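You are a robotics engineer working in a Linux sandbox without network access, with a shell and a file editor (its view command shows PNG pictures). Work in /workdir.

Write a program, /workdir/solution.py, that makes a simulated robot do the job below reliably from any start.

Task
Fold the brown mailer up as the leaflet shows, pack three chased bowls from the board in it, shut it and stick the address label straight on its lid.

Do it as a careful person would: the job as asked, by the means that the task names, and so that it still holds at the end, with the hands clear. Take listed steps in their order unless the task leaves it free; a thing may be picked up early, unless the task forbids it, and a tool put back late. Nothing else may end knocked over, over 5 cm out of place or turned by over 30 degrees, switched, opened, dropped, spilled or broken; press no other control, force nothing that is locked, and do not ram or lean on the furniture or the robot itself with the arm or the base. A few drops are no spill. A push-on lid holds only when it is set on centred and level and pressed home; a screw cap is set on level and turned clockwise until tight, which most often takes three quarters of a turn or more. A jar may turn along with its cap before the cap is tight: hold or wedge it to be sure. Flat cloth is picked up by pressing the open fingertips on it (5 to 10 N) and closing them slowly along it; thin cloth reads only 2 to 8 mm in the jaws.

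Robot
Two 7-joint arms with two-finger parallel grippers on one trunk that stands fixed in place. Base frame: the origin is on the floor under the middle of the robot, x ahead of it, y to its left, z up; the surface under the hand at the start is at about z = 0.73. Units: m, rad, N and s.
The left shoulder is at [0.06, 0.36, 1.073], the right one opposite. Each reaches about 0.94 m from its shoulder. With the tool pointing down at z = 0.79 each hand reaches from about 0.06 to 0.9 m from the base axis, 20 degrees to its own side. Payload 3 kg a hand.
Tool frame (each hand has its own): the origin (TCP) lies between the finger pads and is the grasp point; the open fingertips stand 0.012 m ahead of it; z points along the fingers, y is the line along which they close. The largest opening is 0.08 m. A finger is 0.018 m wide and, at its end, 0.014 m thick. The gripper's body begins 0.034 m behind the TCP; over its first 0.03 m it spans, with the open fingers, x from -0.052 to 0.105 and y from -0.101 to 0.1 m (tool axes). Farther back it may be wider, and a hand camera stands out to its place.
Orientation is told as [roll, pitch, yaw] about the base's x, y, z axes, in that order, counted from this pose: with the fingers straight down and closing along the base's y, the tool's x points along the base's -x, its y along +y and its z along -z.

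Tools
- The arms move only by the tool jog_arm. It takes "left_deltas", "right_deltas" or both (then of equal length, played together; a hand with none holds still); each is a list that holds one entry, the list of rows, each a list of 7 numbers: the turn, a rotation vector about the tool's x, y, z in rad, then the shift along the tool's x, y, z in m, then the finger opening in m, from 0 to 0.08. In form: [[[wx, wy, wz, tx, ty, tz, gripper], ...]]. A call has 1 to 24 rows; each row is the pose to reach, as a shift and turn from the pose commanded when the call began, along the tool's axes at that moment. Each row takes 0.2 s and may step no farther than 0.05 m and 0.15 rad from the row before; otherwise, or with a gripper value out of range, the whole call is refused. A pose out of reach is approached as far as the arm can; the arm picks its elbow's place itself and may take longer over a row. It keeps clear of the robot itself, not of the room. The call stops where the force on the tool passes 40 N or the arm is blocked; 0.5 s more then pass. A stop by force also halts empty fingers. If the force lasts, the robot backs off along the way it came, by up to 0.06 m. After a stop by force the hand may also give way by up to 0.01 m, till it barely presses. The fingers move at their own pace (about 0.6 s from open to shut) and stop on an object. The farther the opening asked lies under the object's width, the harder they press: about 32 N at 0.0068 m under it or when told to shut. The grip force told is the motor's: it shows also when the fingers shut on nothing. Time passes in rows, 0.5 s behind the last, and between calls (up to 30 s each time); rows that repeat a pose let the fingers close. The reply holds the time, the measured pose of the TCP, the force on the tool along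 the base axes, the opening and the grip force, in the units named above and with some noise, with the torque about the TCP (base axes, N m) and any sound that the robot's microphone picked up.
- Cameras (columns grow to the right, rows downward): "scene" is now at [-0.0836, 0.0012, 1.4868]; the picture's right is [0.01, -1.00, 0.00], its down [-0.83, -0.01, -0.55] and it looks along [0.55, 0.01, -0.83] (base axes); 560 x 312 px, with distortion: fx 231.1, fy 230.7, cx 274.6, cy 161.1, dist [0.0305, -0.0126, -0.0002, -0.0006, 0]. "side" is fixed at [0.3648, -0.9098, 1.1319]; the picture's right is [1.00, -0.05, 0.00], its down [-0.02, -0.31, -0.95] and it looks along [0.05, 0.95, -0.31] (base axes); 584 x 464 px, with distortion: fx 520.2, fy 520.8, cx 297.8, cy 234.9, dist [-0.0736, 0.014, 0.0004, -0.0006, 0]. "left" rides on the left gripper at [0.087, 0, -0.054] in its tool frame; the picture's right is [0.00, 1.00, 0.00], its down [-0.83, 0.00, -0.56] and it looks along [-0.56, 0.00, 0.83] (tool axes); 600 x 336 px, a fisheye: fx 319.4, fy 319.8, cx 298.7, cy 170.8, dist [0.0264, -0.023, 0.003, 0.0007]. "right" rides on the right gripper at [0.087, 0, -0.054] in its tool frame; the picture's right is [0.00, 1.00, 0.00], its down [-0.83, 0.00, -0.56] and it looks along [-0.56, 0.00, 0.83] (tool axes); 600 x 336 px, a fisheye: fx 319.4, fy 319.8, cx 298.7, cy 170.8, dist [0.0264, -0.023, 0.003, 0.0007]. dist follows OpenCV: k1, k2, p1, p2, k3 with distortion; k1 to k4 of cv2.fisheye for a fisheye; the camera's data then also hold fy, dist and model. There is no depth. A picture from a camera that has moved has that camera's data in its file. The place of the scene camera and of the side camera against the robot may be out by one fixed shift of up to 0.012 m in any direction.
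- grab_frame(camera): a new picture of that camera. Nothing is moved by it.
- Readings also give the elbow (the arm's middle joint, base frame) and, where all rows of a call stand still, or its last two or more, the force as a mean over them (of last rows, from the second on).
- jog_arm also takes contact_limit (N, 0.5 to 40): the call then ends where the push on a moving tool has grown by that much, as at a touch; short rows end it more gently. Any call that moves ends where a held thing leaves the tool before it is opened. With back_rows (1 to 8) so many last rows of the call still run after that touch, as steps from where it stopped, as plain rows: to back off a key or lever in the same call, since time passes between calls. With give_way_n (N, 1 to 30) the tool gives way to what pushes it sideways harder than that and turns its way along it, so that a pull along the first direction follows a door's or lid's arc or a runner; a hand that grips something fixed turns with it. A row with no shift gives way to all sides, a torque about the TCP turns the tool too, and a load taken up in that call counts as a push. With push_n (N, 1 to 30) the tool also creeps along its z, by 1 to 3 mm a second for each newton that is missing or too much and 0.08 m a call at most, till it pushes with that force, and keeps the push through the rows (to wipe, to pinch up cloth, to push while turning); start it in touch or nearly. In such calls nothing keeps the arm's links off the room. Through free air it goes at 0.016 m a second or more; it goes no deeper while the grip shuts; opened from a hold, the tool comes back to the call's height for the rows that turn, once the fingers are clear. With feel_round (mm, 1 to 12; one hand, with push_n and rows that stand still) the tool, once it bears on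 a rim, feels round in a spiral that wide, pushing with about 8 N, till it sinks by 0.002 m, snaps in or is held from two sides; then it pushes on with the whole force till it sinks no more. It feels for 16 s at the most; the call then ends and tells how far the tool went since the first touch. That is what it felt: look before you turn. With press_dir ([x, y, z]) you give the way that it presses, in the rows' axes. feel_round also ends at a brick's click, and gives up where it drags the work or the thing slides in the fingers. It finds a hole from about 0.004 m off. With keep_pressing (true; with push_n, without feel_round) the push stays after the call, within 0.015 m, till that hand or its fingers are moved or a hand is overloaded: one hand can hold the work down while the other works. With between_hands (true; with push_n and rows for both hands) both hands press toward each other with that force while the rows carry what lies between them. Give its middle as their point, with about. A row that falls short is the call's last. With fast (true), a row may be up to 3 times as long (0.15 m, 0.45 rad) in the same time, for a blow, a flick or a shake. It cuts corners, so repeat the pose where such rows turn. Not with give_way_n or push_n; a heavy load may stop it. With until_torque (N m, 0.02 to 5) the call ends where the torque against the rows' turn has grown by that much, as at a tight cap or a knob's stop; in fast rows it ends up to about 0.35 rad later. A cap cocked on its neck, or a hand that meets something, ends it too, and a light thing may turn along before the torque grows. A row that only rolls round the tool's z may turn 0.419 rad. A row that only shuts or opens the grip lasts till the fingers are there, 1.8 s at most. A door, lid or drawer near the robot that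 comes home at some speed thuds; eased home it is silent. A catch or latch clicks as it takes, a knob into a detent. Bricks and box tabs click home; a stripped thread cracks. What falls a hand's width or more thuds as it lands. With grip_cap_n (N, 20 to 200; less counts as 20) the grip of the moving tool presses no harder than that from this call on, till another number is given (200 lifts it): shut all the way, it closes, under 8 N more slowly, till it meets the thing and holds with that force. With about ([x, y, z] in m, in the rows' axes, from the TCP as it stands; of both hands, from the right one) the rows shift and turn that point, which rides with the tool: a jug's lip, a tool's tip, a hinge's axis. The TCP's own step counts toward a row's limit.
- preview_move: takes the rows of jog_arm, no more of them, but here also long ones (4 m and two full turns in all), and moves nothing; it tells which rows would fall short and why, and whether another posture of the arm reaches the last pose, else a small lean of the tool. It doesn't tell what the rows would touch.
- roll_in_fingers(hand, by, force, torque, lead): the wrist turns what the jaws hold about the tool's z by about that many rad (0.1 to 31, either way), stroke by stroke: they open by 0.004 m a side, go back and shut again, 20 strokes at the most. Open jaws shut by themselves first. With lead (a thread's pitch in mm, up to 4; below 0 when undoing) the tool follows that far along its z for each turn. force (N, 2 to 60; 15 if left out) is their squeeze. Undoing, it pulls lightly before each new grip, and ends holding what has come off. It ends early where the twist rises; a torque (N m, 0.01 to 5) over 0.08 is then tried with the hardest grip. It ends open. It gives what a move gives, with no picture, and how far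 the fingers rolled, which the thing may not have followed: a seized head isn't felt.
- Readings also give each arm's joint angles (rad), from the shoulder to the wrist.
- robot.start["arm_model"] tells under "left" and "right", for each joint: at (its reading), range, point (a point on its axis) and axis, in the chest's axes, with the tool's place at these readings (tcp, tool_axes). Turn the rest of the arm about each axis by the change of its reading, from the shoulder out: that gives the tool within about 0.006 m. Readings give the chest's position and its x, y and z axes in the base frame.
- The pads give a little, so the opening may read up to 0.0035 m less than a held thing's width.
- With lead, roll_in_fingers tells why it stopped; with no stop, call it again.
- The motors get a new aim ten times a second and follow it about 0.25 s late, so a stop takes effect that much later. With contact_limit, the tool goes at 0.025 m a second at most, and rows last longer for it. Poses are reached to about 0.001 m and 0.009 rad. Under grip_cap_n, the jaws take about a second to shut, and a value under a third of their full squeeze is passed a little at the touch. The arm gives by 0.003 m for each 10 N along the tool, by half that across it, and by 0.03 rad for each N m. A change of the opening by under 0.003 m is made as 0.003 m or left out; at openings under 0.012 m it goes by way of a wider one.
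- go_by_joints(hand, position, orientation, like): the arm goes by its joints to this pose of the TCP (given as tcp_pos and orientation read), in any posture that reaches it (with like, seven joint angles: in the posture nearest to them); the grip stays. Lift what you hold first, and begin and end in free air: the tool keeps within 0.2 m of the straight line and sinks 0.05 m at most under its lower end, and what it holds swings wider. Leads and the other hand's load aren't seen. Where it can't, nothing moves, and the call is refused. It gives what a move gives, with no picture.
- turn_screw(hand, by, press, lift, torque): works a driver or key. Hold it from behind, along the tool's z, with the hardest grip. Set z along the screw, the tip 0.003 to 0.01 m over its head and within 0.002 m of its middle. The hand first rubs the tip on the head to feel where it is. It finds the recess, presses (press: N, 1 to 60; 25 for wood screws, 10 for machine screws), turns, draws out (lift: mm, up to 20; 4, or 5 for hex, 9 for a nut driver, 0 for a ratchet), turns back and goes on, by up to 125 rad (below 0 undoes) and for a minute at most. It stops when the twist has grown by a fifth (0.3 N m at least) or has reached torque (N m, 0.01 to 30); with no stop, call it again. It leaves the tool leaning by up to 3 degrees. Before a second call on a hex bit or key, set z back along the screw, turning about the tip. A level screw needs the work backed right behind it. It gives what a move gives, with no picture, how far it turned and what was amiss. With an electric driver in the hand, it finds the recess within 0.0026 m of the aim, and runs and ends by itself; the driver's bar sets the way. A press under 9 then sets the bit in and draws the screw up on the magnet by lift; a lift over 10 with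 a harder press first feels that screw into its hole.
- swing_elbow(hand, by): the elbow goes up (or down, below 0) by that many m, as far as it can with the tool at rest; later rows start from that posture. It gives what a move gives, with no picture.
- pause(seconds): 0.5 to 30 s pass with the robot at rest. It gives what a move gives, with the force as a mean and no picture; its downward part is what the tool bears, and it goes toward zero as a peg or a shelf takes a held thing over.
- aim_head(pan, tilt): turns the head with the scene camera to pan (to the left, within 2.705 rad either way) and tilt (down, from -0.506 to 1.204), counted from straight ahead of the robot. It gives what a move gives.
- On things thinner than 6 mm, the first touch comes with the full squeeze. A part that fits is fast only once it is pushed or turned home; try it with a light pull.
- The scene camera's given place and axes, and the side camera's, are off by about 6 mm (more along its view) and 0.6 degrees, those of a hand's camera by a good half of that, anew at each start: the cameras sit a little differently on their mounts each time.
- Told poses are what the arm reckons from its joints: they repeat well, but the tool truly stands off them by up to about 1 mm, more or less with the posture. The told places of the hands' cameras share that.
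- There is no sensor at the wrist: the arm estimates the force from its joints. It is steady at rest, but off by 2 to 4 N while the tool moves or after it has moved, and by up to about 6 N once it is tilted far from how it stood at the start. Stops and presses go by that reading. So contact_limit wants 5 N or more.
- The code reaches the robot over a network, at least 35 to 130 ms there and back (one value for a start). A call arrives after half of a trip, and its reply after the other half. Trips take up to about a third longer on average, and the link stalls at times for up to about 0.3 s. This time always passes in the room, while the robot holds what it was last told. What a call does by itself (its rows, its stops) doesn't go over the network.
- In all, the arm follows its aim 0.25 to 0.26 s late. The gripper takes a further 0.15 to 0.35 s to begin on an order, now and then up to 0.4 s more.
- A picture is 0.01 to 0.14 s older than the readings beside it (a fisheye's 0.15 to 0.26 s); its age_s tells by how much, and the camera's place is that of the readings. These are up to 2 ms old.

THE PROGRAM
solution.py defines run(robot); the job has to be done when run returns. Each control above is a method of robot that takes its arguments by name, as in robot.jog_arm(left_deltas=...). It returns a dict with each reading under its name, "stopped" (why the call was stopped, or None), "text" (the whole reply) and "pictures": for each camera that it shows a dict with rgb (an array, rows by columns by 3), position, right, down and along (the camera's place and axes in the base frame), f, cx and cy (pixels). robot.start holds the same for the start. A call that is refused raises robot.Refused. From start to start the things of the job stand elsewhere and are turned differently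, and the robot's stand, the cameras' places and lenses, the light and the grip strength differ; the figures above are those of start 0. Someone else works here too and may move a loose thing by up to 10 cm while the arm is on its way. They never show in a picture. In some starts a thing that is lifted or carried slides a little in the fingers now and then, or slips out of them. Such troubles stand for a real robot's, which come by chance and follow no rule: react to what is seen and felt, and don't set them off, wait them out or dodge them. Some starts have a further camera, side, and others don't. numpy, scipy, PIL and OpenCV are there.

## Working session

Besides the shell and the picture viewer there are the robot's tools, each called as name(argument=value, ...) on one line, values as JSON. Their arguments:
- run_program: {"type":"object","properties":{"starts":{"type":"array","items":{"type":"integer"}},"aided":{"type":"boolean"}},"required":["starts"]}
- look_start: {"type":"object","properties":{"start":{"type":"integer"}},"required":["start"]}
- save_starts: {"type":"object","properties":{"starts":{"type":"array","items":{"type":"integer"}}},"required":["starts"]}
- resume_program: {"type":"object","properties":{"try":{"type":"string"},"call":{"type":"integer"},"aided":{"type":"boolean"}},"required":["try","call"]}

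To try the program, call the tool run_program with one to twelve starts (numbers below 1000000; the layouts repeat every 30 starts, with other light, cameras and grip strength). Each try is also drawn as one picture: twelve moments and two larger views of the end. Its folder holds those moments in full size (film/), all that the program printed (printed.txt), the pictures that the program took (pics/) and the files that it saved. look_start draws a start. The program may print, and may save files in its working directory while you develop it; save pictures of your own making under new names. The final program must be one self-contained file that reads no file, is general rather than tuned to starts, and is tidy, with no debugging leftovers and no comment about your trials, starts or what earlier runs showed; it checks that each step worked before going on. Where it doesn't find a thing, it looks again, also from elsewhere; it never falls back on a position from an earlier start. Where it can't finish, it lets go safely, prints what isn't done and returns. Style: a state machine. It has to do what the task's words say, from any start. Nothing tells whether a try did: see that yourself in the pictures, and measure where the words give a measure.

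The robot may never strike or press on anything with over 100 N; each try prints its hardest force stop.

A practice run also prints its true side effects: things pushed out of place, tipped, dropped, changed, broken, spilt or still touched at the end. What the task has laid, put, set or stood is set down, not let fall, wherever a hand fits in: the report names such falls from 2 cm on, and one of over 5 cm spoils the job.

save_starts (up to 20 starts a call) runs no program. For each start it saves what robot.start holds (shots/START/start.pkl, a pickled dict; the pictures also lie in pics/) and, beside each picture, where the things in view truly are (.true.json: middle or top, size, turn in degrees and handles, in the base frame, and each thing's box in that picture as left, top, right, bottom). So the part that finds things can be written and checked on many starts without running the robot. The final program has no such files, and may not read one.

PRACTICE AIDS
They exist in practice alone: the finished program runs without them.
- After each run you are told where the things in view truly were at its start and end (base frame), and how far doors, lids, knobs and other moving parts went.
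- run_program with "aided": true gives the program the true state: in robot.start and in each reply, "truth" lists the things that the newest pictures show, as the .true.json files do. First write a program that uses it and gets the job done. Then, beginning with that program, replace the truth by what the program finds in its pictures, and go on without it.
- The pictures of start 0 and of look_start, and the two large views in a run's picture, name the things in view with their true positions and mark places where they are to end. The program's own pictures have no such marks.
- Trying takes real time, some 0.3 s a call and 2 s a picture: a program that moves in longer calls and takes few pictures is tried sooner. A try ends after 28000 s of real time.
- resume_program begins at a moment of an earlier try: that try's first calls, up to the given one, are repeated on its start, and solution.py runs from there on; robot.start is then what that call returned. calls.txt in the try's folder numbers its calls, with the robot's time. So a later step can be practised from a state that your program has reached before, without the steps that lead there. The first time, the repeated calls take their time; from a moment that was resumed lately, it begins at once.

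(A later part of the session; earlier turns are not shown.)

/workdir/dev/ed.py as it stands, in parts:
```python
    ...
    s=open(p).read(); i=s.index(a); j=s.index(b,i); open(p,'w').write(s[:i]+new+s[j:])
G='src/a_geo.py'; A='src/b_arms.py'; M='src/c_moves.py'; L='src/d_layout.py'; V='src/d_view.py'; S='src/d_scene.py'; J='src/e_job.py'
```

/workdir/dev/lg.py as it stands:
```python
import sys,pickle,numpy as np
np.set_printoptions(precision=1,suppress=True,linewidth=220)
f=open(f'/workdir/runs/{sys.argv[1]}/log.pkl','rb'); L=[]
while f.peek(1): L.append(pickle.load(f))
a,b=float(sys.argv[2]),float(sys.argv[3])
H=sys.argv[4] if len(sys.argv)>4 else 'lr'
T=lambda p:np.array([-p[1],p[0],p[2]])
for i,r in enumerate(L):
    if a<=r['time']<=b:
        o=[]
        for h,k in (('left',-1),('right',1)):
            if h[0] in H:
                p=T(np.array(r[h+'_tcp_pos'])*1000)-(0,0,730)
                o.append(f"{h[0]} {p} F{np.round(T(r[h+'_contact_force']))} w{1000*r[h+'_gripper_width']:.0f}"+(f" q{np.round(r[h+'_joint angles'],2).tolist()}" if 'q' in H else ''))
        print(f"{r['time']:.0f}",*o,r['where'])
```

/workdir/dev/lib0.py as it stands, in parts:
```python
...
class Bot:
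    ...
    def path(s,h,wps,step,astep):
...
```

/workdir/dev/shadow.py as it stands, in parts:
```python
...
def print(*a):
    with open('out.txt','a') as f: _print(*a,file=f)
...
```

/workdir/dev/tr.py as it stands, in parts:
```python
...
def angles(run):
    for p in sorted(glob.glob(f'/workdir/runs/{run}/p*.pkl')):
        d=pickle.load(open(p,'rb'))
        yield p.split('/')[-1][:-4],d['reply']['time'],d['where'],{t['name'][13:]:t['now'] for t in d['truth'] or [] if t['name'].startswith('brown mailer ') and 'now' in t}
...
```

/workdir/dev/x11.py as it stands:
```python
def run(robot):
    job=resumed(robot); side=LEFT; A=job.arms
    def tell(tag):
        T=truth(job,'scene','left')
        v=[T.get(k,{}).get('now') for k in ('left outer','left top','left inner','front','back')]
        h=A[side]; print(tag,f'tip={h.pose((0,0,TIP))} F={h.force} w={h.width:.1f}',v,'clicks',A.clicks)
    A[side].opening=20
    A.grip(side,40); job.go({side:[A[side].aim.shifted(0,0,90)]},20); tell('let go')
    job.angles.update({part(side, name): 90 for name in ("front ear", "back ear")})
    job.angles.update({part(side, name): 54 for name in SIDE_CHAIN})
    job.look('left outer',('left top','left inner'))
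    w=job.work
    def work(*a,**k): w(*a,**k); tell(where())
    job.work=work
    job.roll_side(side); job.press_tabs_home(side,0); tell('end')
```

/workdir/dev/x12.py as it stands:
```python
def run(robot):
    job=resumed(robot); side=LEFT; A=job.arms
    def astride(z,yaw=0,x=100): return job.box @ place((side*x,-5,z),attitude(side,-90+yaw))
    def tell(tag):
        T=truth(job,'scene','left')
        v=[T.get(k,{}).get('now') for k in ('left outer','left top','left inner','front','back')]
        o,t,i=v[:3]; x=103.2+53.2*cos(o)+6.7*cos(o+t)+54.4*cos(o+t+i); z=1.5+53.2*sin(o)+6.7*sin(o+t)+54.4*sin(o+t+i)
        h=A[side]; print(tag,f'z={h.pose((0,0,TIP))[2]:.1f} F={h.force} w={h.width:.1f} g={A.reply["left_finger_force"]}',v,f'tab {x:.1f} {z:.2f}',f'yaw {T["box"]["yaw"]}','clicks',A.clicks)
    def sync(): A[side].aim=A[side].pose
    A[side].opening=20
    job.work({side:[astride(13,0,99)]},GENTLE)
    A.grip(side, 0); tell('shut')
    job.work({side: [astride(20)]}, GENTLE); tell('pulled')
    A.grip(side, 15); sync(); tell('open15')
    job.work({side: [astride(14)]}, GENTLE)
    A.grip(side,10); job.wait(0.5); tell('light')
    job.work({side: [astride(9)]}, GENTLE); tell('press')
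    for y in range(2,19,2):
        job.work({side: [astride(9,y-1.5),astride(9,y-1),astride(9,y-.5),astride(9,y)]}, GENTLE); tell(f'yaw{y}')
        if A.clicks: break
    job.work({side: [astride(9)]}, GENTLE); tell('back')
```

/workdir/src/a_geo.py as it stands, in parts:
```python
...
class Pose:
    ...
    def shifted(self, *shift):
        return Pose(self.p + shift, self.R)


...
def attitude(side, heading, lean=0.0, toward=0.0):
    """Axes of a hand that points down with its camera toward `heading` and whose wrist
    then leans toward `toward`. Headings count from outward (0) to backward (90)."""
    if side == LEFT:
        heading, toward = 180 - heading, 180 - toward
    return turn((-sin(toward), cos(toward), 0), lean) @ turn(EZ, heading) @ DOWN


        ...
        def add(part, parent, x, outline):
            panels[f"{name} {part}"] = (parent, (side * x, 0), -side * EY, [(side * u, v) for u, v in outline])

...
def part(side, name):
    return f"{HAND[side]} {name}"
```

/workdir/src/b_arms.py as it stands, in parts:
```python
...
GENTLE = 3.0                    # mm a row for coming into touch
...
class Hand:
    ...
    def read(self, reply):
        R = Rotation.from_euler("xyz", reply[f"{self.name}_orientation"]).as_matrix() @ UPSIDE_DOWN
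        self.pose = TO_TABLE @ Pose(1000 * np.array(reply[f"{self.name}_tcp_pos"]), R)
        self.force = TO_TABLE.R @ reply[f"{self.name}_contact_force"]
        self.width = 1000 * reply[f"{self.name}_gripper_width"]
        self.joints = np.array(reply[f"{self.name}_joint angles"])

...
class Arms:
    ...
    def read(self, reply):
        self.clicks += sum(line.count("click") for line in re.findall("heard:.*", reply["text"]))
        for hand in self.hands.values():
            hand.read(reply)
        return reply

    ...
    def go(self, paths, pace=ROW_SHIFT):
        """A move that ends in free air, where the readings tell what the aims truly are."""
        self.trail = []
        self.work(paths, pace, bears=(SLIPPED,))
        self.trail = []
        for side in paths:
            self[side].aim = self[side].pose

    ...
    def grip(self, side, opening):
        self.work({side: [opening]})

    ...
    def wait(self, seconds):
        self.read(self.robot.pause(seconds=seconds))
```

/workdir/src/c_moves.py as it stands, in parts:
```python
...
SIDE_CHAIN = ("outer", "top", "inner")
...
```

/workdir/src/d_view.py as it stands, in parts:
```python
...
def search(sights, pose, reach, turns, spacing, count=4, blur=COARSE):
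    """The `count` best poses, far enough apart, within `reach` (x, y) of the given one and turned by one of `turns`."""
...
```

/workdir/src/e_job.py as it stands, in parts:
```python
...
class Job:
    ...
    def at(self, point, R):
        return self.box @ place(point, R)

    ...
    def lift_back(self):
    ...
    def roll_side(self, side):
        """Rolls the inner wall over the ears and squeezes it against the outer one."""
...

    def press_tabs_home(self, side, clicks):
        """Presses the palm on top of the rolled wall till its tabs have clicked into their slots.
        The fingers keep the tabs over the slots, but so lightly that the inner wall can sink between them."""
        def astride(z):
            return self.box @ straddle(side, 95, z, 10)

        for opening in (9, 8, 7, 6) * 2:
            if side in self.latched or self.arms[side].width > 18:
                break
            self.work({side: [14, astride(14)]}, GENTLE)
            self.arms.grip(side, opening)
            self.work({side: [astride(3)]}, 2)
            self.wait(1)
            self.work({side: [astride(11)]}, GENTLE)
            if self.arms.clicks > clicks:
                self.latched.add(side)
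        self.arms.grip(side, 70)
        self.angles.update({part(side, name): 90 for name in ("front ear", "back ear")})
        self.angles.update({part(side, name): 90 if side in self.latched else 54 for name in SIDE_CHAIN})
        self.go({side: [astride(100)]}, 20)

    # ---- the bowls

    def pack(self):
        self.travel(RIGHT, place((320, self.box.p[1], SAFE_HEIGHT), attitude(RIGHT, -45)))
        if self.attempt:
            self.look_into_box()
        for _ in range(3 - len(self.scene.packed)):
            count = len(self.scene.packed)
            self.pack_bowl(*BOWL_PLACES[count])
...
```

resume_program(try="086_start20", call=208, aided=true)

```text
start 20: the program ran to its end; ended at 415 s after 24 calls; force stops 0; side effects: parcel flap is still touched; parcel left side is still touched; parcel left roll is still touched; picture: runs/101_start20/film.png
truly, at the start (base frame, m): brown mailer middle [0.408, 0.052, 0.731], turned -116.0 degrees; chased bowl middle [0.545, 0.368, 0.751], turned -92.0 degrees; brown mailer inside top [0.412, 0.05, 0.733], turned -116.0 degrees; chased bowl middle [0.45, 0.372, 0.751], turned -92.0 degrees; chased bowl middle [0.355, 0.376, 0.751], turned -92.0 degrees; address label middle [0.451, -0.298, 0.805], turned -70.0 degrees; brown mailer right back ear middle [0.428, -0.098, 0.731], turned to 0.0 degrees (shut 90.0, open 0.0); brown mailer right outer wall middle [0.351, -0.065, 0.731], turned to -0.0 degrees (shut 90.0, open 0.0); brown mailer right wall top middle [0.338, -0.092, 0.731], turned to 0.0 degrees (shut 90.0, open 0.0); brown mailer back wall middle [0.485, 0.014, 0.731], turned to -0.0 degrees (shut 90.0, open 0.0); brown mailer right inner wall middle [0.325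, -0.118, 0.731], turned to 0.0 degrees (shut 90.0, open 0.0); board middle [0.45, 0.372, 0.735], turned -92.0 degrees; brown mailer right front ear middle [0.277, -0.024, 0.731], turned to -0.0 degrees (shut 90.0, open 0.0); brown mailer right lid wing middle [0.513, -0.124, 0.731], turned to 0.0 degrees (shut 90.0, open 0.0); brown mailer front wall middle [0.332, 0.089, 0.731], turned to 0.0 degrees (shut 90.0, open 0.0); brown mailer lid middle [0.56, -0.023, 0.731], turned to -0.0 degrees (shut 90.0, open 0.0)
truly, at the end (base frame, m): brown mailer middle [0.501, 0.024, 0.731], turned -90.0 degrees; chased bowl middle [0.545, 0.368, 0.751], turned -92.0 degrees; brown mailer inside top [0.505, 0.024, 0.733], turned -90.0 degrees; chased bowl middle [0.45, 0.372, 0.751], turned -92.0 degrees; chased bowl middle [0.355, 0.376, 0.751], turned -92.0 degrees; address label middle [0.451, -0.298, 0.805], turned -70.0 degrees; brown mailer left outer wall middle [0.501, 0.127, 0.758], turned to 90.0 degrees (shut 90.0, open 0.0); brown mailer left inner wall middle [0.501, 0.12, 0.76], turned to 98.3 degrees (shut 90.0, open 0.0); brown mailer left front ear middle [0.467, 0.124, 0.758], turned to 89.6 degrees (shut 90.0, open 0.0); brown mailer left wall top middle [0.501, 0.124, 0.785], turned to 80.8 degrees (shut 90.0, open 0.0); brown mailer tuck flap middle [0.55, 0.024, 0.922], turned to -0.4 degrees (shut 90.0, open 0.0); brown mailer lid middle [0.555, 0.024, 0.842], turned to 2.3 degrees (shut 90.0, open 0.0); brown mailer left lid wing middle [0.555, 0.135, 0.843], turned to -0.7 degrees (shut 90.0, open 0.0); brown mailer front wall middle [0.442, 0.023, 0.758], turned to 88.1 degrees (shut 90.0, open 0.0); brown mailer back wall middle [0.56, 0.024, 0.758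], turned to 91.4 degrees (shut 90.0, open 0.0); brown mailer right lid wing middle [0.556, -0.087, 0.843], turned to -0.7 degrees (shut 90.0, open 0.0)
truly, parts that move: brown mailer right back ear turns from 90 (shut) to 0 (open) degrees: 0 at the start, 0 to 0 on the way, 0 at the end; brown mailer right outer wall turns from 90 (shut) to 0 (open) degrees: -0 at the start, -0 to -0 on the way, -0 at the end; brown mailer right wall top turns from 90 (shut) to 0 (open) degrees: 0 at the start, 0 to 0 on the way, 0 at the end; brown mailer back wall turns from 90 (shut) to 0 (open) degrees: -0 at the start, -0 to 91.5 on the way, 91.4 at the end; brown mailer right inner wall turns from 90 (shut) to 0 (open) degrees: 0 at the start, 0 to 0 on the way, 0 at the end; brown mailer right front ear turns from 90 (shut) to 0 (open) degrees: -0 at the start, -0 to -0 on the way, -0 at the end; brown mailer right lid wing turns from 90 (shut) to 0 (open) degrees: 0 at the start, -0.7 to 0 on the way, -0.7 at the end; brown mailer front wall turns from 90 (shut) to 0 (open) degrees: 0 at the start, 0 to 88.1 on the way, 88.1 at the end
```

```bash
cd /workdir; cat runs/101_*/out.txt
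```

```text
shut z=14.4 F=[-5.2 -1.2  0.7] w=10.9 g=13.1 [89.9, 71.8, 108.3, 87.2, 91.4] tab 96.9 2.40 yaw -90.0 clicks 0
pulled z=17.6 F=[-2.7  0.  -6.7] w=9.4 g=23.0 [89.9, 72.1, 108.0, 87.2, 91.5] tab 96.9 2.37 yaw -89.0 clicks 0
open15 z=20.3 F=[-0.7 -1.4  1.2] w=15.3 g=0.1 [89.6, 78.2, 100.9, 87.2, 91.4] tab 95.8 1.73 yaw -90.0 clicks 0
light z=14.0 F=[-2.4 -1.4  0.2] w=10.9 g=1.2 [89.6, 79.8, 99.3, 87.2, 91.4] tab 95.8 1.55 yaw -90.0 clicks 0
   !! heard: click, click t=411 
press z=11.2 F=[-0.7 -2.7  4.2] w=10.7 g=0.4 [89.8, 80.7, 98.4, 88.0, 91.4] tab 95.7 1.42 yaw -90.0 clicks 2
yaw2 z=11.0 F=[-1.3 -2.3  6. ] w=10.7 g=2.2 [90.3, 80.8, 98.3, 88.0, 91.4] tab 95.7 1.34 yaw -90.0 clicks 2
back z=11.1 F=[-1.6 -2.6  6.5] w=10.5 g=0.7 [90.0, 80.8, 98.3, 88.1, 91.4] tab 95.7 1.38 yaw -90.0 clicks 2
```

```bash
cd /workdir; python3 - <<'E'
s=open('dev/x12.py').read()
a=s.index("    job.work({side:[astride(13,0,99)]}"); b=s.index("    job.work({side: [astride(14)]}, GENTLE)\n    A.grip(side,10)")
s=s[:a]+"""    A.grip(side,40); job.go({side:[A[side].aim.shifted(0,0,90)]},20); tell('let go')
    job.angles.update({part(side, name): 90 for name in ("front ear", "back ear")})
    job.angles.update({part(side, name): 54 for name in SIDE_CHAIN})
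    job.roll_side(side); tell('shut')
    A.grip(side, 15); sync(); tell('open15')
"""+s[b:]
open('dev/x12.py','w').write(s)
E
dev/res 086_start20 402 x12.py
```

```text
try 086_start20 call 208 t 401.6 roll_side:27<fold_side:10
```

resume_program(try="086_start20", call=208, aided=true)

```text
start 20: the program ran to its end; ended at 432 s after 34 calls; force stops 0; side effects: parcel flap is still touched; parcel left side is still touched; parcel left roll is still touched; picture: runs/102_start20/film.png
truly, at the start (base frame, m): brown mailer middle [0.408, 0.052, 0.731], turned -116.0 degrees; chased bowl middle [0.545, 0.368, 0.751], turned -92.0 degrees; brown mailer inside top [0.412, 0.05, 0.733], turned -116.0 degrees; chased bowl middle [0.45, 0.372, 0.751], turned -92.0 degrees; chased bowl middle [0.355, 0.376, 0.751], turned -92.0 degrees; address label middle [0.451, -0.298, 0.805], turned -70.0 degrees; brown mailer right back ear middle [0.428, -0.098, 0.731], turned to 0.0 degrees (shut 90.0, open 0.0); brown mailer right outer wall middle [0.351, -0.065, 0.731], turned to -0.0 degrees (shut 90.0, open 0.0); brown mailer right wall top middle [0.338, -0.092, 0.731], turned to 0.0 degrees (shut 90.0, open 0.0); brown mailer back wall middle [0.485, 0.014, 0.731], turned to -0.0 degrees (shut 90.0, open 0.0); brown mailer right inner wall middle [0.325, -0.118, 0.731], turned to 0.0 degrees (shut 90.0, open 0.0); board middle [0.45, 0.372, 0.735], turned -92.0 degrees; brown mailer right front ear middle [0.277, -0.024, 0.731], turned to -0.0 degrees (shut 90.0, open 0.0); brown mailer right lid wing middle [0.513, -0.124, 0.731], turned to 0.0 degrees (shut 90.0, open 0.0); brown mailer front wall middle [0.332, 0.089, 0.731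], turned to 0.0 degrees (shut 90.0, open 0.0); brown mailer lid middle [0.56, -0.023, 0.731], turned to -0.0 degrees (shut 90.0, open 0.0)
truly, at the end (base frame, m): brown mailer middle [0.503, 0.023, 0.731], turned -90.0 degrees; chased bowl middle [0.545, 0.368, 0.751], turned -92.0 degrees; brown mailer inside top [0.507, 0.023, 0.733], turned -90.0 degrees; chased bowl middle [0.45, 0.372, 0.751], turned -92.0 degrees; chased bowl middle [0.355, 0.376, 0.751], turned -92.0 degrees; address label middle [0.451, -0.298, 0.805], turned -70.0 degrees; brown mailer left outer wall middle [0.502, 0.127, 0.758], turned to 90.0 degrees (shut 90.0, open 0.0); brown mailer left inner wall middle [0.502, 0.119, 0.759], turned to 98.0 degrees (shut 90.0, open 0.0); brown mailer left front ear middle [0.468, 0.123, 0.758], turned to 89.6 degrees (shut 90.0, open 0.0); brown mailer left wall top middle [0.502, 0.123, 0.785], turned to 81.1 degrees (shut 90.0, open 0.0); brown mailer tuck flap middle [0.55, 0.024, 0.922], turned to -1.1 degrees (shut 90.0, open 0.0); brown mailer lid middle [0.556, 0.024, 0.842], turned to 3.0 degrees (shut 90.0, open 0.0); brown mailer left lid wing middle [0.556, 0.135, 0.843], turned to -1.4 degrees (shut 90.0, open 0.0); brown mailer front wall middle [0.443, 0.023, 0.758], turned to 88.1 degrees (shut 90.0, open 0.0); brown mailer right lid wing middle [0.557, -0.088, 0.843], turned to -0.7 degrees (shut 90.0, open 0.0); brown mailer back wall middle [0.561, 0.024, 0.758], turned to 91.4 degrees (shut 90.0, open 0.0)
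truly, parts that move: brown mailer right back ear turns from 90 (shut) to 0 (open) degrees: 0 at the start, 0 to 0 on the way, 0 at the end; brown mailer right outer wall turns from 90 (shut) to 0 (open) degrees: -0 at the start, -0 to -0 on the way, -0 at the end; brown mailer right wall top turns from 90 (shut) to 0 (open) degrees: 0 at the start, 0 to 0 on the way, 0 at the end; brown mailer back wall turns from 90 (shut) to 0 (open) degrees: -0 at the start, -0 to 91.5 on the way, 91.4 at the end; brown mailer right inner wall turns from 90 (shut) to 0 (open) degrees: 0 at the start, 0 to 0 on the way, 0 at the end; brown mailer right front ear turns from 90 (shut) to 0 (open) degrees: -0 at the start, -0 to -0 on the way, -0 at the end; brown mailer right lid wing turns from 90 (shut) to 0 (open) degrees: 0 at the start, -0.7 to 0 on the way, -0.7 at the end; brown mailer front wall turns from 90 (shut) to 0 (open) degrees: 0 at the start, 0 to 88.1 on the way, 88.1 at the end
```

```bash
cd /workdir; cat runs/102_*/out.txt
```

```text
let go z=103.5 F=[ 2.8 -0.9 -0.3] w=39.8 g=0.1 [51.6, 56.5, 33.6, 87.5, 91.5] tab 91.5 83.28 yaw -90.0 clicks 0
shut z=14.0 F=[-1.2 -1.6  2.3] w=9.4 g=22.5 [90.0, 70.9, 109.2, 86.9, 91.4] tab 97.0 2.49 yaw -90.0 clicks 0
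open15 z=14.1 F=[ 1.  -1.   0.3] w=15.3 g=0.1 [89.6, 77.0, 102.0, 86.9, 91.4] tab 95.7 1.87 yaw -90.0 clicks 0
light z=12.5 F=[-1.8 -2.4 -1. ] w=10.9 g=1.4 [89.9, 78.4, 100.7, 86.9, 91.4] tab 95.8 1.67 yaw -90.0 clicks 0
   !! heard: click, click t=429 
press z=11.2 F=[-3.7 -3.3  5.5] w=11.2 g=2.6 [90.2, 81.1, 98.0, 87.9, 91.4] tab 95.7 1.32 yaw -90.0 clicks 2
yaw2 z=11.1 F=[-6.3 -5.4  6.8] w=11.1 g=2.0 [90.5, 81.1, 98.0, 88.0, 91.4] tab 95.7 1.28 yaw -90.0 clicks 2
back z=11.2 F=[-1.9 -3.   5.8] w=11.1 g=1.4 [90.0, 81.1, 98.0, 88.1, 91.4] tab 95.7 1.34 yaw -90.0 clicks 2
```

```bash
cd /workdir; python3 - <<'E'
s=open('dev/x12.py').read()
a=s.index("    A.grip(side,40); job.go"); b=s.index("    job.work({side: [astride(14)]}, GENTLE)\n    A.grip(side,10)")
s=s[:a]+"""    job.work({side:[12,astride(13,0,99)]},GENTLE); job.wait(0.5)
    job.work({side: [astride(2)]}, GENTLE)
    A.grip(side, 0); job.wait(1)
    job.work({side: [astride(20)]}, GENTLE); tell('shut')
    A.grip(side, 20); sync(); tell('open')
"""+s[b:]
open('dev/x12.py','w').write(s)
E
dev/res 086_start20 402 x12.py
```

```text
try 086_start20 call 208 t 401.6 roll_side:27<fold_side:10
```

resume_program(try="086_start20", call=208, aided=true)

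```text
start 20: the program ran to its end; ended at 435 s after 51 calls; force stops 0; side effects: parcel flap is still touched; parcel left side is still touched; parcel left inner is still touched; parcel left roll is still touched; picture: runs/103_start20/film.png
truly, at the start (base frame, m): brown mailer middle [0.408, 0.052, 0.731], turned -116.0 degrees; chased bowl middle [0.545, 0.368, 0.751], turned -92.0 degrees; brown mailer inside top [0.412, 0.05, 0.733], turned -116.0 degrees; chased bowl middle [0.45, 0.372, 0.751], turned -92.0 degrees; chased bowl middle [0.355, 0.376, 0.751], turned -92.0 degrees; address label middle [0.451, -0.298, 0.805], turned -70.0 degrees; brown mailer right back ear middle [0.428, -0.098, 0.731], turned to 0.0 degrees (shut 90.0, open 0.0); brown mailer right outer wall middle [0.351, -0.065, 0.731], turned to -0.0 degrees (shut 90.0, open 0.0); brown mailer right wall top middle [0.338, -0.092, 0.731], turned to 0.0 degrees (shut 90.0, open 0.0); brown mailer back wall middle [0.485, 0.014, 0.731], turned to -0.0 degrees (shut 90.0, open 0.0); brown mailer right inner wall middle [0.325, -0.118, 0.731], turned to 0.0 degrees (shut 90.0, open 0.0); board middle [0.45, 0.372, 0.735], turned -92.0 degrees; brown mailer right front ear middle [0.277, -0.024, 0.731], turned to -0.0 degrees (shut 90.0, open 0.0); brown mailer right lid wing middle [0.513, -0.124, 0.731], turned to 0.0 degrees (shut 90.0, open 0.0); brown mailer front wall middle [0.332, 0.089, 0.731], turned to 0.0 degrees (shut 90.0, open 0.0); brown mailer lid middle [0.56, -0.023, 0.731], turned to -0.0 degrees (shut 90.0, open 0.0)
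truly, at the end (base frame, m): brown mailer middle [0.501, 0.023, 0.731], turned -90.0 degrees; chased bowl middle [0.545, 0.368, 0.751], turned -92.0 degrees; brown mailer inside top [0.505, 0.023, 0.733], turned -90.0 degrees; chased bowl middle [0.45, 0.372, 0.751], turned -92.0 degrees; chased bowl middle [0.355, 0.376, 0.751], turned -92.0 degrees; address label middle [0.451, -0.298, 0.805], turned -70.0 degrees; brown mailer left outer wall middle [0.501, 0.127, 0.758], turned to 89.8 degrees (shut 90.0, open 0.0); brown mailer left inner wall middle [0.501, 0.12, 0.76], turned to 98.7 degrees (shut 90.0, open 0.0); brown mailer left front ear middle [0.467, 0.123, 0.758], turned to 89.5 degrees (shut 90.0, open 0.0); brown mailer left wall top middle [0.501, 0.123, 0.785], turned to 80.9 degrees (shut 90.0, open 0.0); brown mailer tuck flap middle [0.55, 0.024, 0.922], turned to -0.3 degrees (shut 90.0, open 0.0); brown mailer lid middle [0.555, 0.024, 0.842], turned to 2.1 degrees (shut 90.0, open 0.0); brown mailer left lid wing middle [0.555, 0.135, 0.843], turned to -0.7 degrees (shut 90.0, open 0.0); brown mailer front wall middle [0.441, 0.023, 0.758], turned to 88.1 degrees (shut 90.0, open 0.0); brown mailer back wall middle [0.559, 0.024, 0.758], turned to 91.4 degrees (shut 90.0, open 0.0); brown mailer right lid wing middle [0.556, -0.088, 0.843], turned to -0.7 degrees (shut 90.0, open 0.0)
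truly, parts that move: brown mailer right back ear turns from 90 (shut) to 0 (open) degrees: 0 at the start, 0 to 0 on the way, 0 at the end; brown mailer right outer wall turns from 90 (shut) to 0 (open) degrees: -0 at the start, -0 to -0 on the way, -0 at the end; brown mailer right wall top turns from 90 (shut) to 0 (open) degrees: 0 at the start, 0 to 0 on the way, 0 at the end; brown mailer back wall turns from 90 (shut) to 0 (open) degrees: -0 at the start, -0 to 91.5 on the way, 91.4 at the end; brown mailer right inner wall turns from 90 (shut) to 0 (open) degrees: 0 at the start, 0 to 0 on the way, 0 at the end; brown mailer right front ear turns from 90 (shut) to 0 (open) degrees: -0 at the start, -0 to -0 on the way, -0 at the end; brown mailer right lid wing turns from 90 (shut) to 0 (open) degrees: 0 at the start, -0.7 to 0 on the way, -0.7 at the end; brown mailer front wall turns from 90 (shut) to 0 (open) degrees: 0 at the start, 0 to 88.1 on the way, 88.1 at the end
```

```bash
cd /workdir; cat runs/103_*/out.txt
```

```text
shut z=17.1 F=[-2.3 -1.1 -8.5] w=9.2 g=22.9 [90.0, 70.4, 109.7, 87.0, 91.4] tab 97.0 2.55 yaw -89.0 clicks 0
open z=20.5 F=[-0.2 -3.2 -0.1] w=20.2 g=0.0 [89.8, 69.6, 108.9, 87.0, 91.4] tab 95.5 2.68 yaw -90.0 clicks 0
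light z=13.5 F=[ 2.  -1.2  1.7] w=10.4 g=1.8 [89.9, 69.4, 109.2, 87.0, 91.4] tab 95.6 2.69 yaw -89.0 clicks 0
press z=12.4 F=[-1.1 -3.7 10. ] w=10.5 g=1.8 [89.9, 69.4, 109.1, 87.0, 91.4] tab 95.5 2.69 yaw -90.0 clicks 0
yaw2 z=12.4 F=[-2.4 -4.6 11.1] w=10.7 g=2.1 [89.9, 69.4, 109.1, 87.0, 91.4] tab 95.5 2.69 yaw -90.0 clicks 0
yaw4 z=12.4 F=[-0.8 -3.4  8.9] w=11.2 g=2.4 [90.3, 68.9, 109.6, 87.0, 91.4] tab 95.5 2.69 yaw -90.0 clicks 0
yaw6 z=12.1 F=[-1.2 -5.8 10. ] w=11.7 g=4.6 [90.3, 68.8, 109.8, 87.0, 91.4] tab 95.6 2.70 yaw -90.0 clicks 0
yaw8 z=12.1 F=[-0.8 -1.5  9.1] w=12.2 g=4.8 [90.2, 68.9, 109.7, 87.0, 91.4] tab 95.6 2.70 yaw -90.0 clicks 0
yaw10 z=12.1 F=[-1.4 -0.7  7.4] w=12.8 g=8.6 [90.5, 68.6, 110.1, 87.0, 91.4] tab 95.7 2.69 yaw -90.0 clicks 0
yaw12 z=11.6 F=[-0.8 -1.2  5.9] w=12.8 g=7.7 [89.9, 75.5, 104.7, 87.0, 91.4] tab 96.9 1.99 yaw -90.0 clicks 0
yaw14 z=11.5 F=[-4.  -1.8  6.8] w=13.3 g=9.3 [89.9, 76.4, 103.9, 87.0, 91.4] tab 97.0 1.89 yaw -90.0 clicks 0
yaw16 z=11.4 F=[-2.1 -0.6  6.8] w=13.9 g=10.4 [89.8, 77.1, 103.2, 87.0, 91.4] tab 97.0 1.82 yaw -90.0 clicks 0
yaw18 z=11.3 F=[-1.9 -3.2  6.7] w=14.5 g=11.8 [90.1, 77.5, 102.8, 87.0, 91.4] tab 96.9 1.74 yaw -90.0 clicks 0
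   !! heard: click, click t=433 
   !! stopped in row 3 (left hand): the held thing left the tool; the commanded pose is now the measured one t=433 
back z=11.0 F=[-0.5 -0.6  2.4] w=10.0 g=1.8 [89.8, 80.9, 98.7, 88.1, 91.4] tab 96.2 1.39 yaw -90.0 clicks 2
```

```bash
cd /workdir; cat dev/ed.py; python3 - <<'E'
s=open('src/e_job.py').read()
a=s.index("    def press_tabs_home"); b=s.index("    # ---- the bowls")
s=s[:a]+'''    def press_tabs_home(self, side, clicks):
        """Presses the palm on top of the squeezed wall till its tabs have clicked into their slots.
        Where they stand beside the slots, twisting the loose fingers about the wall eases them over."""
        def astride(z, twist=0):
            return self.at((side * 100, -5, z), attitude(side, twist - 90))

        for twist in (0, 15, 18, 18):
            if side in self.latched or self.arms[side].width > 18:
                break
            self.arms.grip(side, 15)
            self.go({side: [astride(14)]}, GENTLE)
            self.arms.grip(side, 10)
            self.work({side: [astride(8), *(astride(8, angle) for angle in steps(0, twist, 0.7)), astride(8)]}, GENTLE)
            self.work({side: [astride(3)]}, 2)
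            self.wait(1)
            self.work({side: [astride(13)]}, GENTLE)
            if self.arms.clicks > clicks:
                self.latched.add(side)
        self.arms.grip(side, 70)
        self.angles.update({part(side, name): 90 for name in ("front ear", "back ear")})
        self.angles.update({part(side, name): 90 if side in self.latched else 54 for name in SIDE_CHAIN})
        self.go({side: [astride(100)]}, 20)

'''+s[b:]
open('src/e_job.py','w').write(s)
E
python3 -c "
import numpy as np
def steps(first, last, size):
    return np.linspace(first, last, int(np.ceil(abs(last - first) / size - 1e-9)) + 1)[1:]
print(steps(0,0,.7))"
dev/o 086_start17 200 | head -60
```

```text
def sub(p,a,b,n=1):
    s=open(p).read(); assert s.count(a)==n,(p,a,s.count(a)); open(p,'w').write(s.replace(a,b))
def between(p,a,b,new):
    s=open(p).read(); i=s.index(a); j=s.index(b,i); open(p,'w').write(s[:i]+new+s[j:])
G='src/a_geo.py'; A='src/b_arms.py'; M='src/c_moves.py'; L='src/d_layout.py'; V='src/d_view.py'; S='src/d_scene.py'; J='src/e_job.py'
[]
find the things, attempt 1
   stock M=[ 20.9 433.2] y-20 edge 315 mailer e-0,0,-0 board e-0,-5,0  label e-1,0,-0 [-1.4  1.4 -6. ] [ 1.1 -1.8 -5.3]
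   <9 t40> M=21,433,-20 d=-0,0,-0 e=-0,0,-0 q1.5
lift the front wall, attempt 1
   !! stopped in row 5 (right hand): OVER t=49 slide:7<bring_to_edge:10
Trouble: stopped in row 5 (right hand): the force on the tool passed its limit at 40 N 
   <11 t66> M=21,435,-20 d=-0,1,1 e=-1,-1,0 q1.5 F=0(0) LFE=2(0) RFE=0(0)
lift the front wall, attempt 2
   <13 t90> M=-4,402,-1 d=-4,0,-1 e=-1,-1,0 q1.5
   <14 t132> M=12,403,-0 d=16,1,1 e=-0,0,-0 q1.4 F=91(89) LFE=1(0) RFE=0(0)
crease the front wall, attempt 1
   <15 t139> M=-1,479,-0 d=-1,-1,-0 e=-1,0,-0 q1.3
   <17 t176> M=-0,484,-0 d=0,5,-0 e=-0,1,1 q1.4 F=92(92) LFE=-27(-26) RFE=-27(-26)
start the back crease, attempt 1
   <19 t224> M=1,479,-1 d=1,-1,-1 e=-0,1,0 q1.4 F=90(89) B=22
lift the back wall, attempt 1
   !! stopped in row 8 (right hand): OVER t=239 lift_back:8
Trouble: stopped in row 8 (right hand): the force on the tool passed its limit at 40 N 
   <21 t256> M=2,476,0 d=1,-3,1 e=0,-1,0 q0.8 B=0
lift the back wall, attempt 2
   !! stopped in row 6 (right hand): OVER t=271 lift_back:8
Trouble: stopped in row 6 (right hand): the force on the tool passed its limit at 40 N 
   <23 t289> M=2,472,1 d=0,-4,1 e=-1,-2,-0 q0.9 B=0
lift the back wall, attempt 3
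   !! stopped in row 7 (right hand): the force on the tool passed its limit at 49 N 
Trouble: stopped in row 7 (right hand): the force on the tool passed its limit at 49 N 
   !! stopped in row 3 (right hand): the force on the tool passed its limit at 55 N 
   !! stopped in row 9 (right hand): the force on the tool passed its limit at 46 N 
   !! stopped in row 10 (right hand): the force on the tool passed its limit at 47 N 
   !! stopped in row 10 (right hand): the force on the tool passed its limit at 42 N 
Trouble: stopped in row 10 (right hand): the force on the tool passed its limit at 42 N 
   <25 t330> M=3,470,1 d=1,-2,-0 e=-1,-3,-0 q0.8 B=0
Not done: lift the back wall; crease the back wall; fold the left ears in; raise the left side; roll the left side in; fold the right ears in; raise the right side; roll the right side in; pack the bo
```

```bash
cd /workdir; python3 dev/lg.py 086_start17 222 300; for s in $(ls -d runs/086_start*); do echo $s; python3 dev/tr.py ${s#runs/} 195 262 2>/dev/null | head -0; done; cat dev/tr.py; cat dev/chk.py; ls runs/086_start17/film
```

```text
223 l [-160.2  370.1  246.5] F[1. 1. 1.] w30 r [159.7 369.6 246.8] F[-0.  2.  1.] w0 rest:2<look:3
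224 l [-160.3  370.2  246.8] F[1. 1. 1.] w30 r [159.7 369.6 246.9] F[-0.  2.  1.] w0 look:4<succeeds:2
228 l [-160.4  370.   246.9] F[0. 0. 0.] w30 r [184.4 540.6 196.5] F[-1. -0.  2.] w0 lift_back:6<succeeds:2
231 l [-160.2  370.   247. ] F[ 0. -1.  0.] w30 r [209.  710.9 146.2] F[2. 0. 0.] w0 lift_back:6<succeeds:2
233 l [-29.1 456.2  89. ] F[ 1. -0.  1.] w30 r [209.8 711.  146.1] F[ 0.  1. -0.] w0 pin:2<lift_back:7
234 l [-29.9 454.6  24.2] F[-1. -0.  2.] w70 r [209.6 710.7 146.3] F[0. 1. 0.] w0 pin:3<lift_back:7
236 l [-28.7 455.6  16.1] F[-4. -5. 20.] w70 r [209.6 710.6 146.5] F[1. 1. 0.] w0 pin:4<lift_back:7
237 l [-28.6 455.6  16.2] F[-2. -4. 16.] w70 r [209.6 710.6 146.4] F[1. 1. 0.] w0 bear_down:1<pin:5
239 l [-28.7 455.6  16.5] F[-0.  0.  2.] w70 r [111.5 732.4  71.1] F[-0.  2. -1.] w0 lift_back:8<succeeds:2
243 l [-28.6 455.6  16.5] F[-1.  0.  2.] w70 r [209.5 710.3 146.2] F[-0. -0.  1.] w0 succeeds:2<withdraw:10
245 l [-28.7 455.6  16.5] F[-0.  0.  1.] w70 r [246.2 708.3 234.1] F[ 2.  1. -1.] w0 lift:6<succeeds:2
249 l [-28.4 449.4 234.1] F[2. 1. 1.] w70 r [246.2 708.5 234.1] F[ 1.  1. -1.] w0 lift:6<succeeds:2
251 l [-28.4 449.1 234. ] F[1. 1. 1.] w70 r [202.6 538.6 240.4] F[-1.  0.  0.] w0 rest:2<look:3
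253 l [-28.6 449.1 233.9] F[1. 0. 1.] w70 r [161.  368.8 247.1] F[-1.  2. -1.] w0 rest:2<look:3
255 l [-158.9  368.7  246.9] F[-0.  0.  2.] w70 r [161.  369.  246.8] F[-1.  2.  0.] w0 rest:2<look:3
256 l [-158.8  369.   246.9] F[-1.  0.  2.] w70 r [161.1 369.1 246.9] F[-2.  1. -0.] w0 look:4<succeeds:2
261 l [-158.9  369.1  246.9] F[-1.  0.  2.] w70 r [184.4 536.9 159.3] F[ 0.  1. -0.] w0 lift_back:6<succeeds:2
263 l [-159.   369.   246.9] F[-1.  1.  1.] w70 r [207.5 705.   71.5] F[-0. -0.  0.] w0 lift_back:6<succeeds:2
265 l [-27.9 452.2  88.7] F[-0.  1.  1.] w70 r [207.5 704.9  71.8] F[0. 0. 1.] w0 pin:2<lift_back:7
267 l [-27.5 452.3  24.1] F[0. 1. 1.] w70 r [207.5 705.   71.8] F[ 0. -0.  0.] w0 pin:3<lift_back:7
269 l [-28.2 451.5  15.9] F[-5. -4. 19.] w70 r [207.3 704.7  72. ] F[0. 0. 1.] w0 pin:4<lift_back:7
270 l [-28.2 451.5  15.9] F[-4. -3. 17.] w70 r [207.3 704.7  72. ] F[0. 0. 1.] w0 bear_down:1<pin:5
271 l [-28.  451.3  16.2] F[-0. -0.  2.] w70 r [143.8 720.8  25.5] F[-0.  1. -0.] w0 lift_back:8<succeeds:2
274 l [-28.1 451.5  16.2] F[-0. -0.  2.] w70 r [207.6 705.1  72.7] F[-1.  1. -0.] w0 succeeds:2<withdraw:10
278 l [-28.1 451.5  16.2] F[-0. -0.  2.] w70 r [243.6 704.9 235.5] F[ 0.  0. -0.] w0 lift:6<succeeds:2
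281 l [-28.2 444.3 234.5] F[ 1.  0. -0.] w70 r [243.5 705.  235.4] F[0. 0. 0.] w0 lift:6<succeeds:2
284 l [-28.1 444.4 234.5] F[ 1. -0.  0.] w70 r [203.1 535.7 241.5] F[ 0.  2. -2.] w0 rest:2<look:3
285 l [-27.9 444.3 234.5] F[ 1. -1.  0.] w70 r [161.7 366.  246.7] F[-1.  1.  1.] w0 rest:2<look:3
288 l [-158.1  365.3  247.2] F[ 0. -0.  0.] w70 r [162.2 365.5 246.7] F[-1.  1.  1.] w0 rest:2<look:3
289 l [-158.   365.4  247.1] F[-0. -0.  1.] w70 r [162.2 365.6 246.8] F[-1.  1.  1.] w0 look:4<succeeds:2
293 l [-158.1  365.5  247.2] F[-0. -1.  1.] w70 r [183.4 534.2 159.2] F[1. 0. 1.] w0 lift_back:6<succeeds:2
295 l [-157.9  365.6  247.1] F[-0. -0.  0.] w70 r [204.6 702.1  71.1] F[-0.  0.  1.] w0 lift_back:6<succeeds:2
298 l [-27.3 448.3  88.6] F[ 0. -0.  1.] w70 r [204.7 702.1  71.5] F[ 0. -0.  1.] w0 pin:2<lift_back:7
299 l [-27.2 447.8  25.1] F[-1. -1.  1.] w70 r [204.5 702.   71.5] F[1. 0. 1.] w0 pin:3<lift_back:7
runs/086_start0
runs/086_start15
runs/086_start17
runs/086_start2
runs/086_start20
runs/086_start21
runs/086_start22
runs/086_start27
runs/086_start5
runs/086_start7
runs/086_start8
runs/086_start9
import sys,pickle,glob,re
def angles(run):
    for p in sorted(glob.glob(f'/workdir/runs/{run}/p*.pkl')):
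        d=pickle.load(open(p,'rb'))
        yield p.split('/')[-1][:-4],d['reply']['time'],d['where'],{t['name'][13:]:t['now'] for t in d['truth'] or [] if t['name'].startswith('brown mailer ') and 'now' in t}
if __name__=='__main__':
    run,a,b=sys.argv[1],float(sys.argv[2]),float(sys.argv[3])
    for n,t,w,T in angles(run):
        if a<=t<=b: print(n,round(t),w,' '.join(''.join(x[0] for x in k.split()).upper()+f'={v}' for k,v in T.items() if abs(v)>3))

# ---- dev only: clearance checks
def _poly_pts(P,d=3.0):
    xy=P[:,:2]; lo=xy.min(0); hi=xy.max(0); out=[]
    for a,b in zip(xy,np.roll(xy,-1,0)):
        n=max(2,int(np.linalg.norm(b-a)/d)); out+=list(np.linspace(a,b,n,endpoint=False))
    for x in np.arange(lo[0]+3,hi[0],6):
        for y in np.arange(lo[1]+3,hi[1],6):
            if cv2.pointPolygonTest(xy.astype(np.float32),(float(x),float(y)),False)>0: out.append((x,y))
    out=np.array(out); return np.c_[out,np.full(len(out),MID)]
PPTS={n:_poly_pts(v[3]) for n,v in PANELS.items()}
BOXN=['tip','tip','fin','fin','fin2','fin2','body','body2','block','stalk','cam','wrist']
def box_sdf(P,B):
    c=(B[:,0]+B[:,1])/2; h=(B[:,1]-B[:,0])/2
    q=np.abs(P[:,None,:]-c)-h
    d=np.linalg.norm(np.maximum(q,0),axis=2)+np.minimum(q.max(2),0)
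    q=np.stack([np.hypot(P[:,0],P[:,1])-44,q[:,-1,2]],1)
    d[:,-1]=np.linalg.norm(np.maximum(q,0),axis=1)+np.minimum(q.max(1),0)
    return d
_hp={}
def hand_pts(w):
    w=round(w)
    if w not in _hp:
        out=[];lab=[]
        for i,(lo,hi) in enumerate(hand_boxes(w)[:-1]):
            g=np.stack(np.meshgrid(*[np.linspace(a,b,max(2,int((b-a)/9)+1)) for a,b in zip(lo,hi)],indexing='ij'),-1).reshape(-1,3)
            e=((np.abs(g-lo)<1e-6)|(np.abs(g-hi)<1e-6)).sum(1)>=2
            out+=list(g[e]); lab+=[i]*e.sum()
        for z in np.linspace(-108,-270,10):
            for a in range(0,360,24): out.append((44*cos(a),44*sin(a),z)); lab.append(11)
        _hp[w]=(np.array(out),np.array(lab))
    return _hp[w]
def hh(A,wa,B,wb):
    best=(1e9,'')
    for (A,wa,B,wb,sw) in ((A,wa,B,wb,0),(B,wb,A,wa,1)):
        P,l=hand_pts(wa); d=box_sdf((B.inverse()@A)(P),hand_boxes(wb)); i,j=np.unravel_index(d.argmin(),d.shape)
        n=(BOXN[l[i]],BOXN[j])
        if d[i,j]<best[0]: best=(d[i,j],'/'.join(n[::-1] if sw else n))
    return best
def hcard(T,w,angles,frame=Pose(),skip=()):
    """clearance of each panel to the hand; fingers are ignored on the panels in skip"""
    F=fold(angles); out={}; B=hand_boxes(w); Ti=T.inverse()@frame
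    for n in PANELS:
        d=box_sdf((Ti@F[n])(PPTS[n]),B).min(0)-MID
        if n in skip: d[:6]=1e3
        out[n]=(d.min(),BOXN[d.argmin()])
    return out
def worst(d,k=2):
    return ' '.join(f'{n}:{v[1]}={v[0]:.0f}' for n,v in sorted(d.items(),key=lambda t:t[1][0])[:k])
def henv(T,w):
    P,l=hand_pts(w); Q=T(P); m=l>=2
    lo=Q[m][:,2].min(); low=Q[Q[:,2]<85]; low2=Q[Q[:,2]<38]
    return lo,(low[:,0].min(),low[:,0].max()) if len(low) else (0,0),(low2[:,0].min(),low2[:,0].max()) if len(low2) else (0,0)
00_0s.png
01_17s.png
02_51s.png
03_74s.png
04_94s.png
05_113s.png
06_145s.png
07_173s.png
08_204s.png
09_243s.png
10_288s.png
11_330s.png
```

```bash
cd /workdir; for s in 0 2 5 7 8 9 15 17 20 21 22 27; do echo -n "$s: "; python3 - $s <<'E'
import sys,pickle,glob
sys.path.insert(0,'dev')
from tr import angles
import re
run='086_start'+sys.argv[1]
out=open(f'runs/{run}/out.txt').read()
m=re.search(r'start the back crease, attempt 1\n(?:.*\n)*?\s+<\d+ t(\d+)>(.*)\n',out)
t=int(m[1]); R={}
for n,tt,w,T in angles(run):
    if abs(tt-t)<3: R.update(T)
print(m[2][-30:],{k:v for k,v in R.items() if k in('back wall','lid','tuck flap','right lid wing')}, len(re.findall('lift the back wall, attempt',out)), re.findall(r'!!.*lift_back.*',out)[:2])
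E
done; python3 -c "
from PIL import Image
a=[Image.open(f'/workdir/runs/086_start17/film/{n}.png') for n in ('08_204s','09_243s','10_288s')]
print(a[0].size)
W=sum(i.width for i in a); o=Image.new('RGB',(W,a[0].height)); x=0
for i in a: o.paste(i,(x,0)); x+=i.width
o.save('/workdir/v/s.png')"
```

```text
0: ,-1,0 e=-0,-0,0 q1.3 F=90 B=22 {} 1 []
2: ,0 e=-1,0,0 q1.3 F=89(89) B=22 {} 1 []
5: -1 e=-0,1,0 q1.4 F=89(89) B=22 {} 1 []
7: 0 e=-0,1,-0 q1.3 F=89(89) B=22 {} 1 []
8: 0 e=-0,-0,0 q1.4 F=89(89) B=22 {} 1 []
9: 0 e=-1,-0,0 q1.4 F=89(88) B=22 {} 3 ['!! stopped in row 8 (left hand): the force on the tool passed its limit at 40 N (the readings are from after the stop); the commanded t=213 lift_back:8<succeeds:2', '!! stopped in row 6 (right hand): the force on the tool passed its limit at 46 N (the readings are from after the stop); the commande t=246 lift_back:8<succeeds:2']
15: 0 e=1,-1,-0 q1.3 F=89(89) B=23 {} 2 ['!! stopped in row 8 (left hand): the force on the tool passed its limit at 40 N (the readings are from after the stop); the commanded t=210 lift_back:8<succeeds:2', '!! stopped in row 10 (left hand): the force on the tool passed its limit at 40 N (the readings are from after the stop); the commande t=254 lift_back:11<succeeds:2']
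17: -1 e=-0,1,0 q1.4 F=90(89) B=22 {} 3 ['!! stopped in row 8 (right hand): the force on the tool passed its limit at 40 N (the readings are from after the stop); the commande t=239 lift_back:8<succeeds:2', '!! stopped in row 6 (right hand): the force on the tool passed its limit at 40 N (the readings are from after the stop); the commande t=271 lift_back:8<succeeds:2']
20:  e=-1,-0,-0 q1.3 F=90(89) B=22 {} 1 []
21: 590,-1 d=1,-0,-1 e=1,1,-1 q1.4 {} 1 []
22: 1,0 e=1,0,0 q1.3 F=89(89) B=22 {} 1 []
27: ,0 e=-0,0,0 q1.4 F=89(89) B=21 {} 1 []
(640, 400)
```

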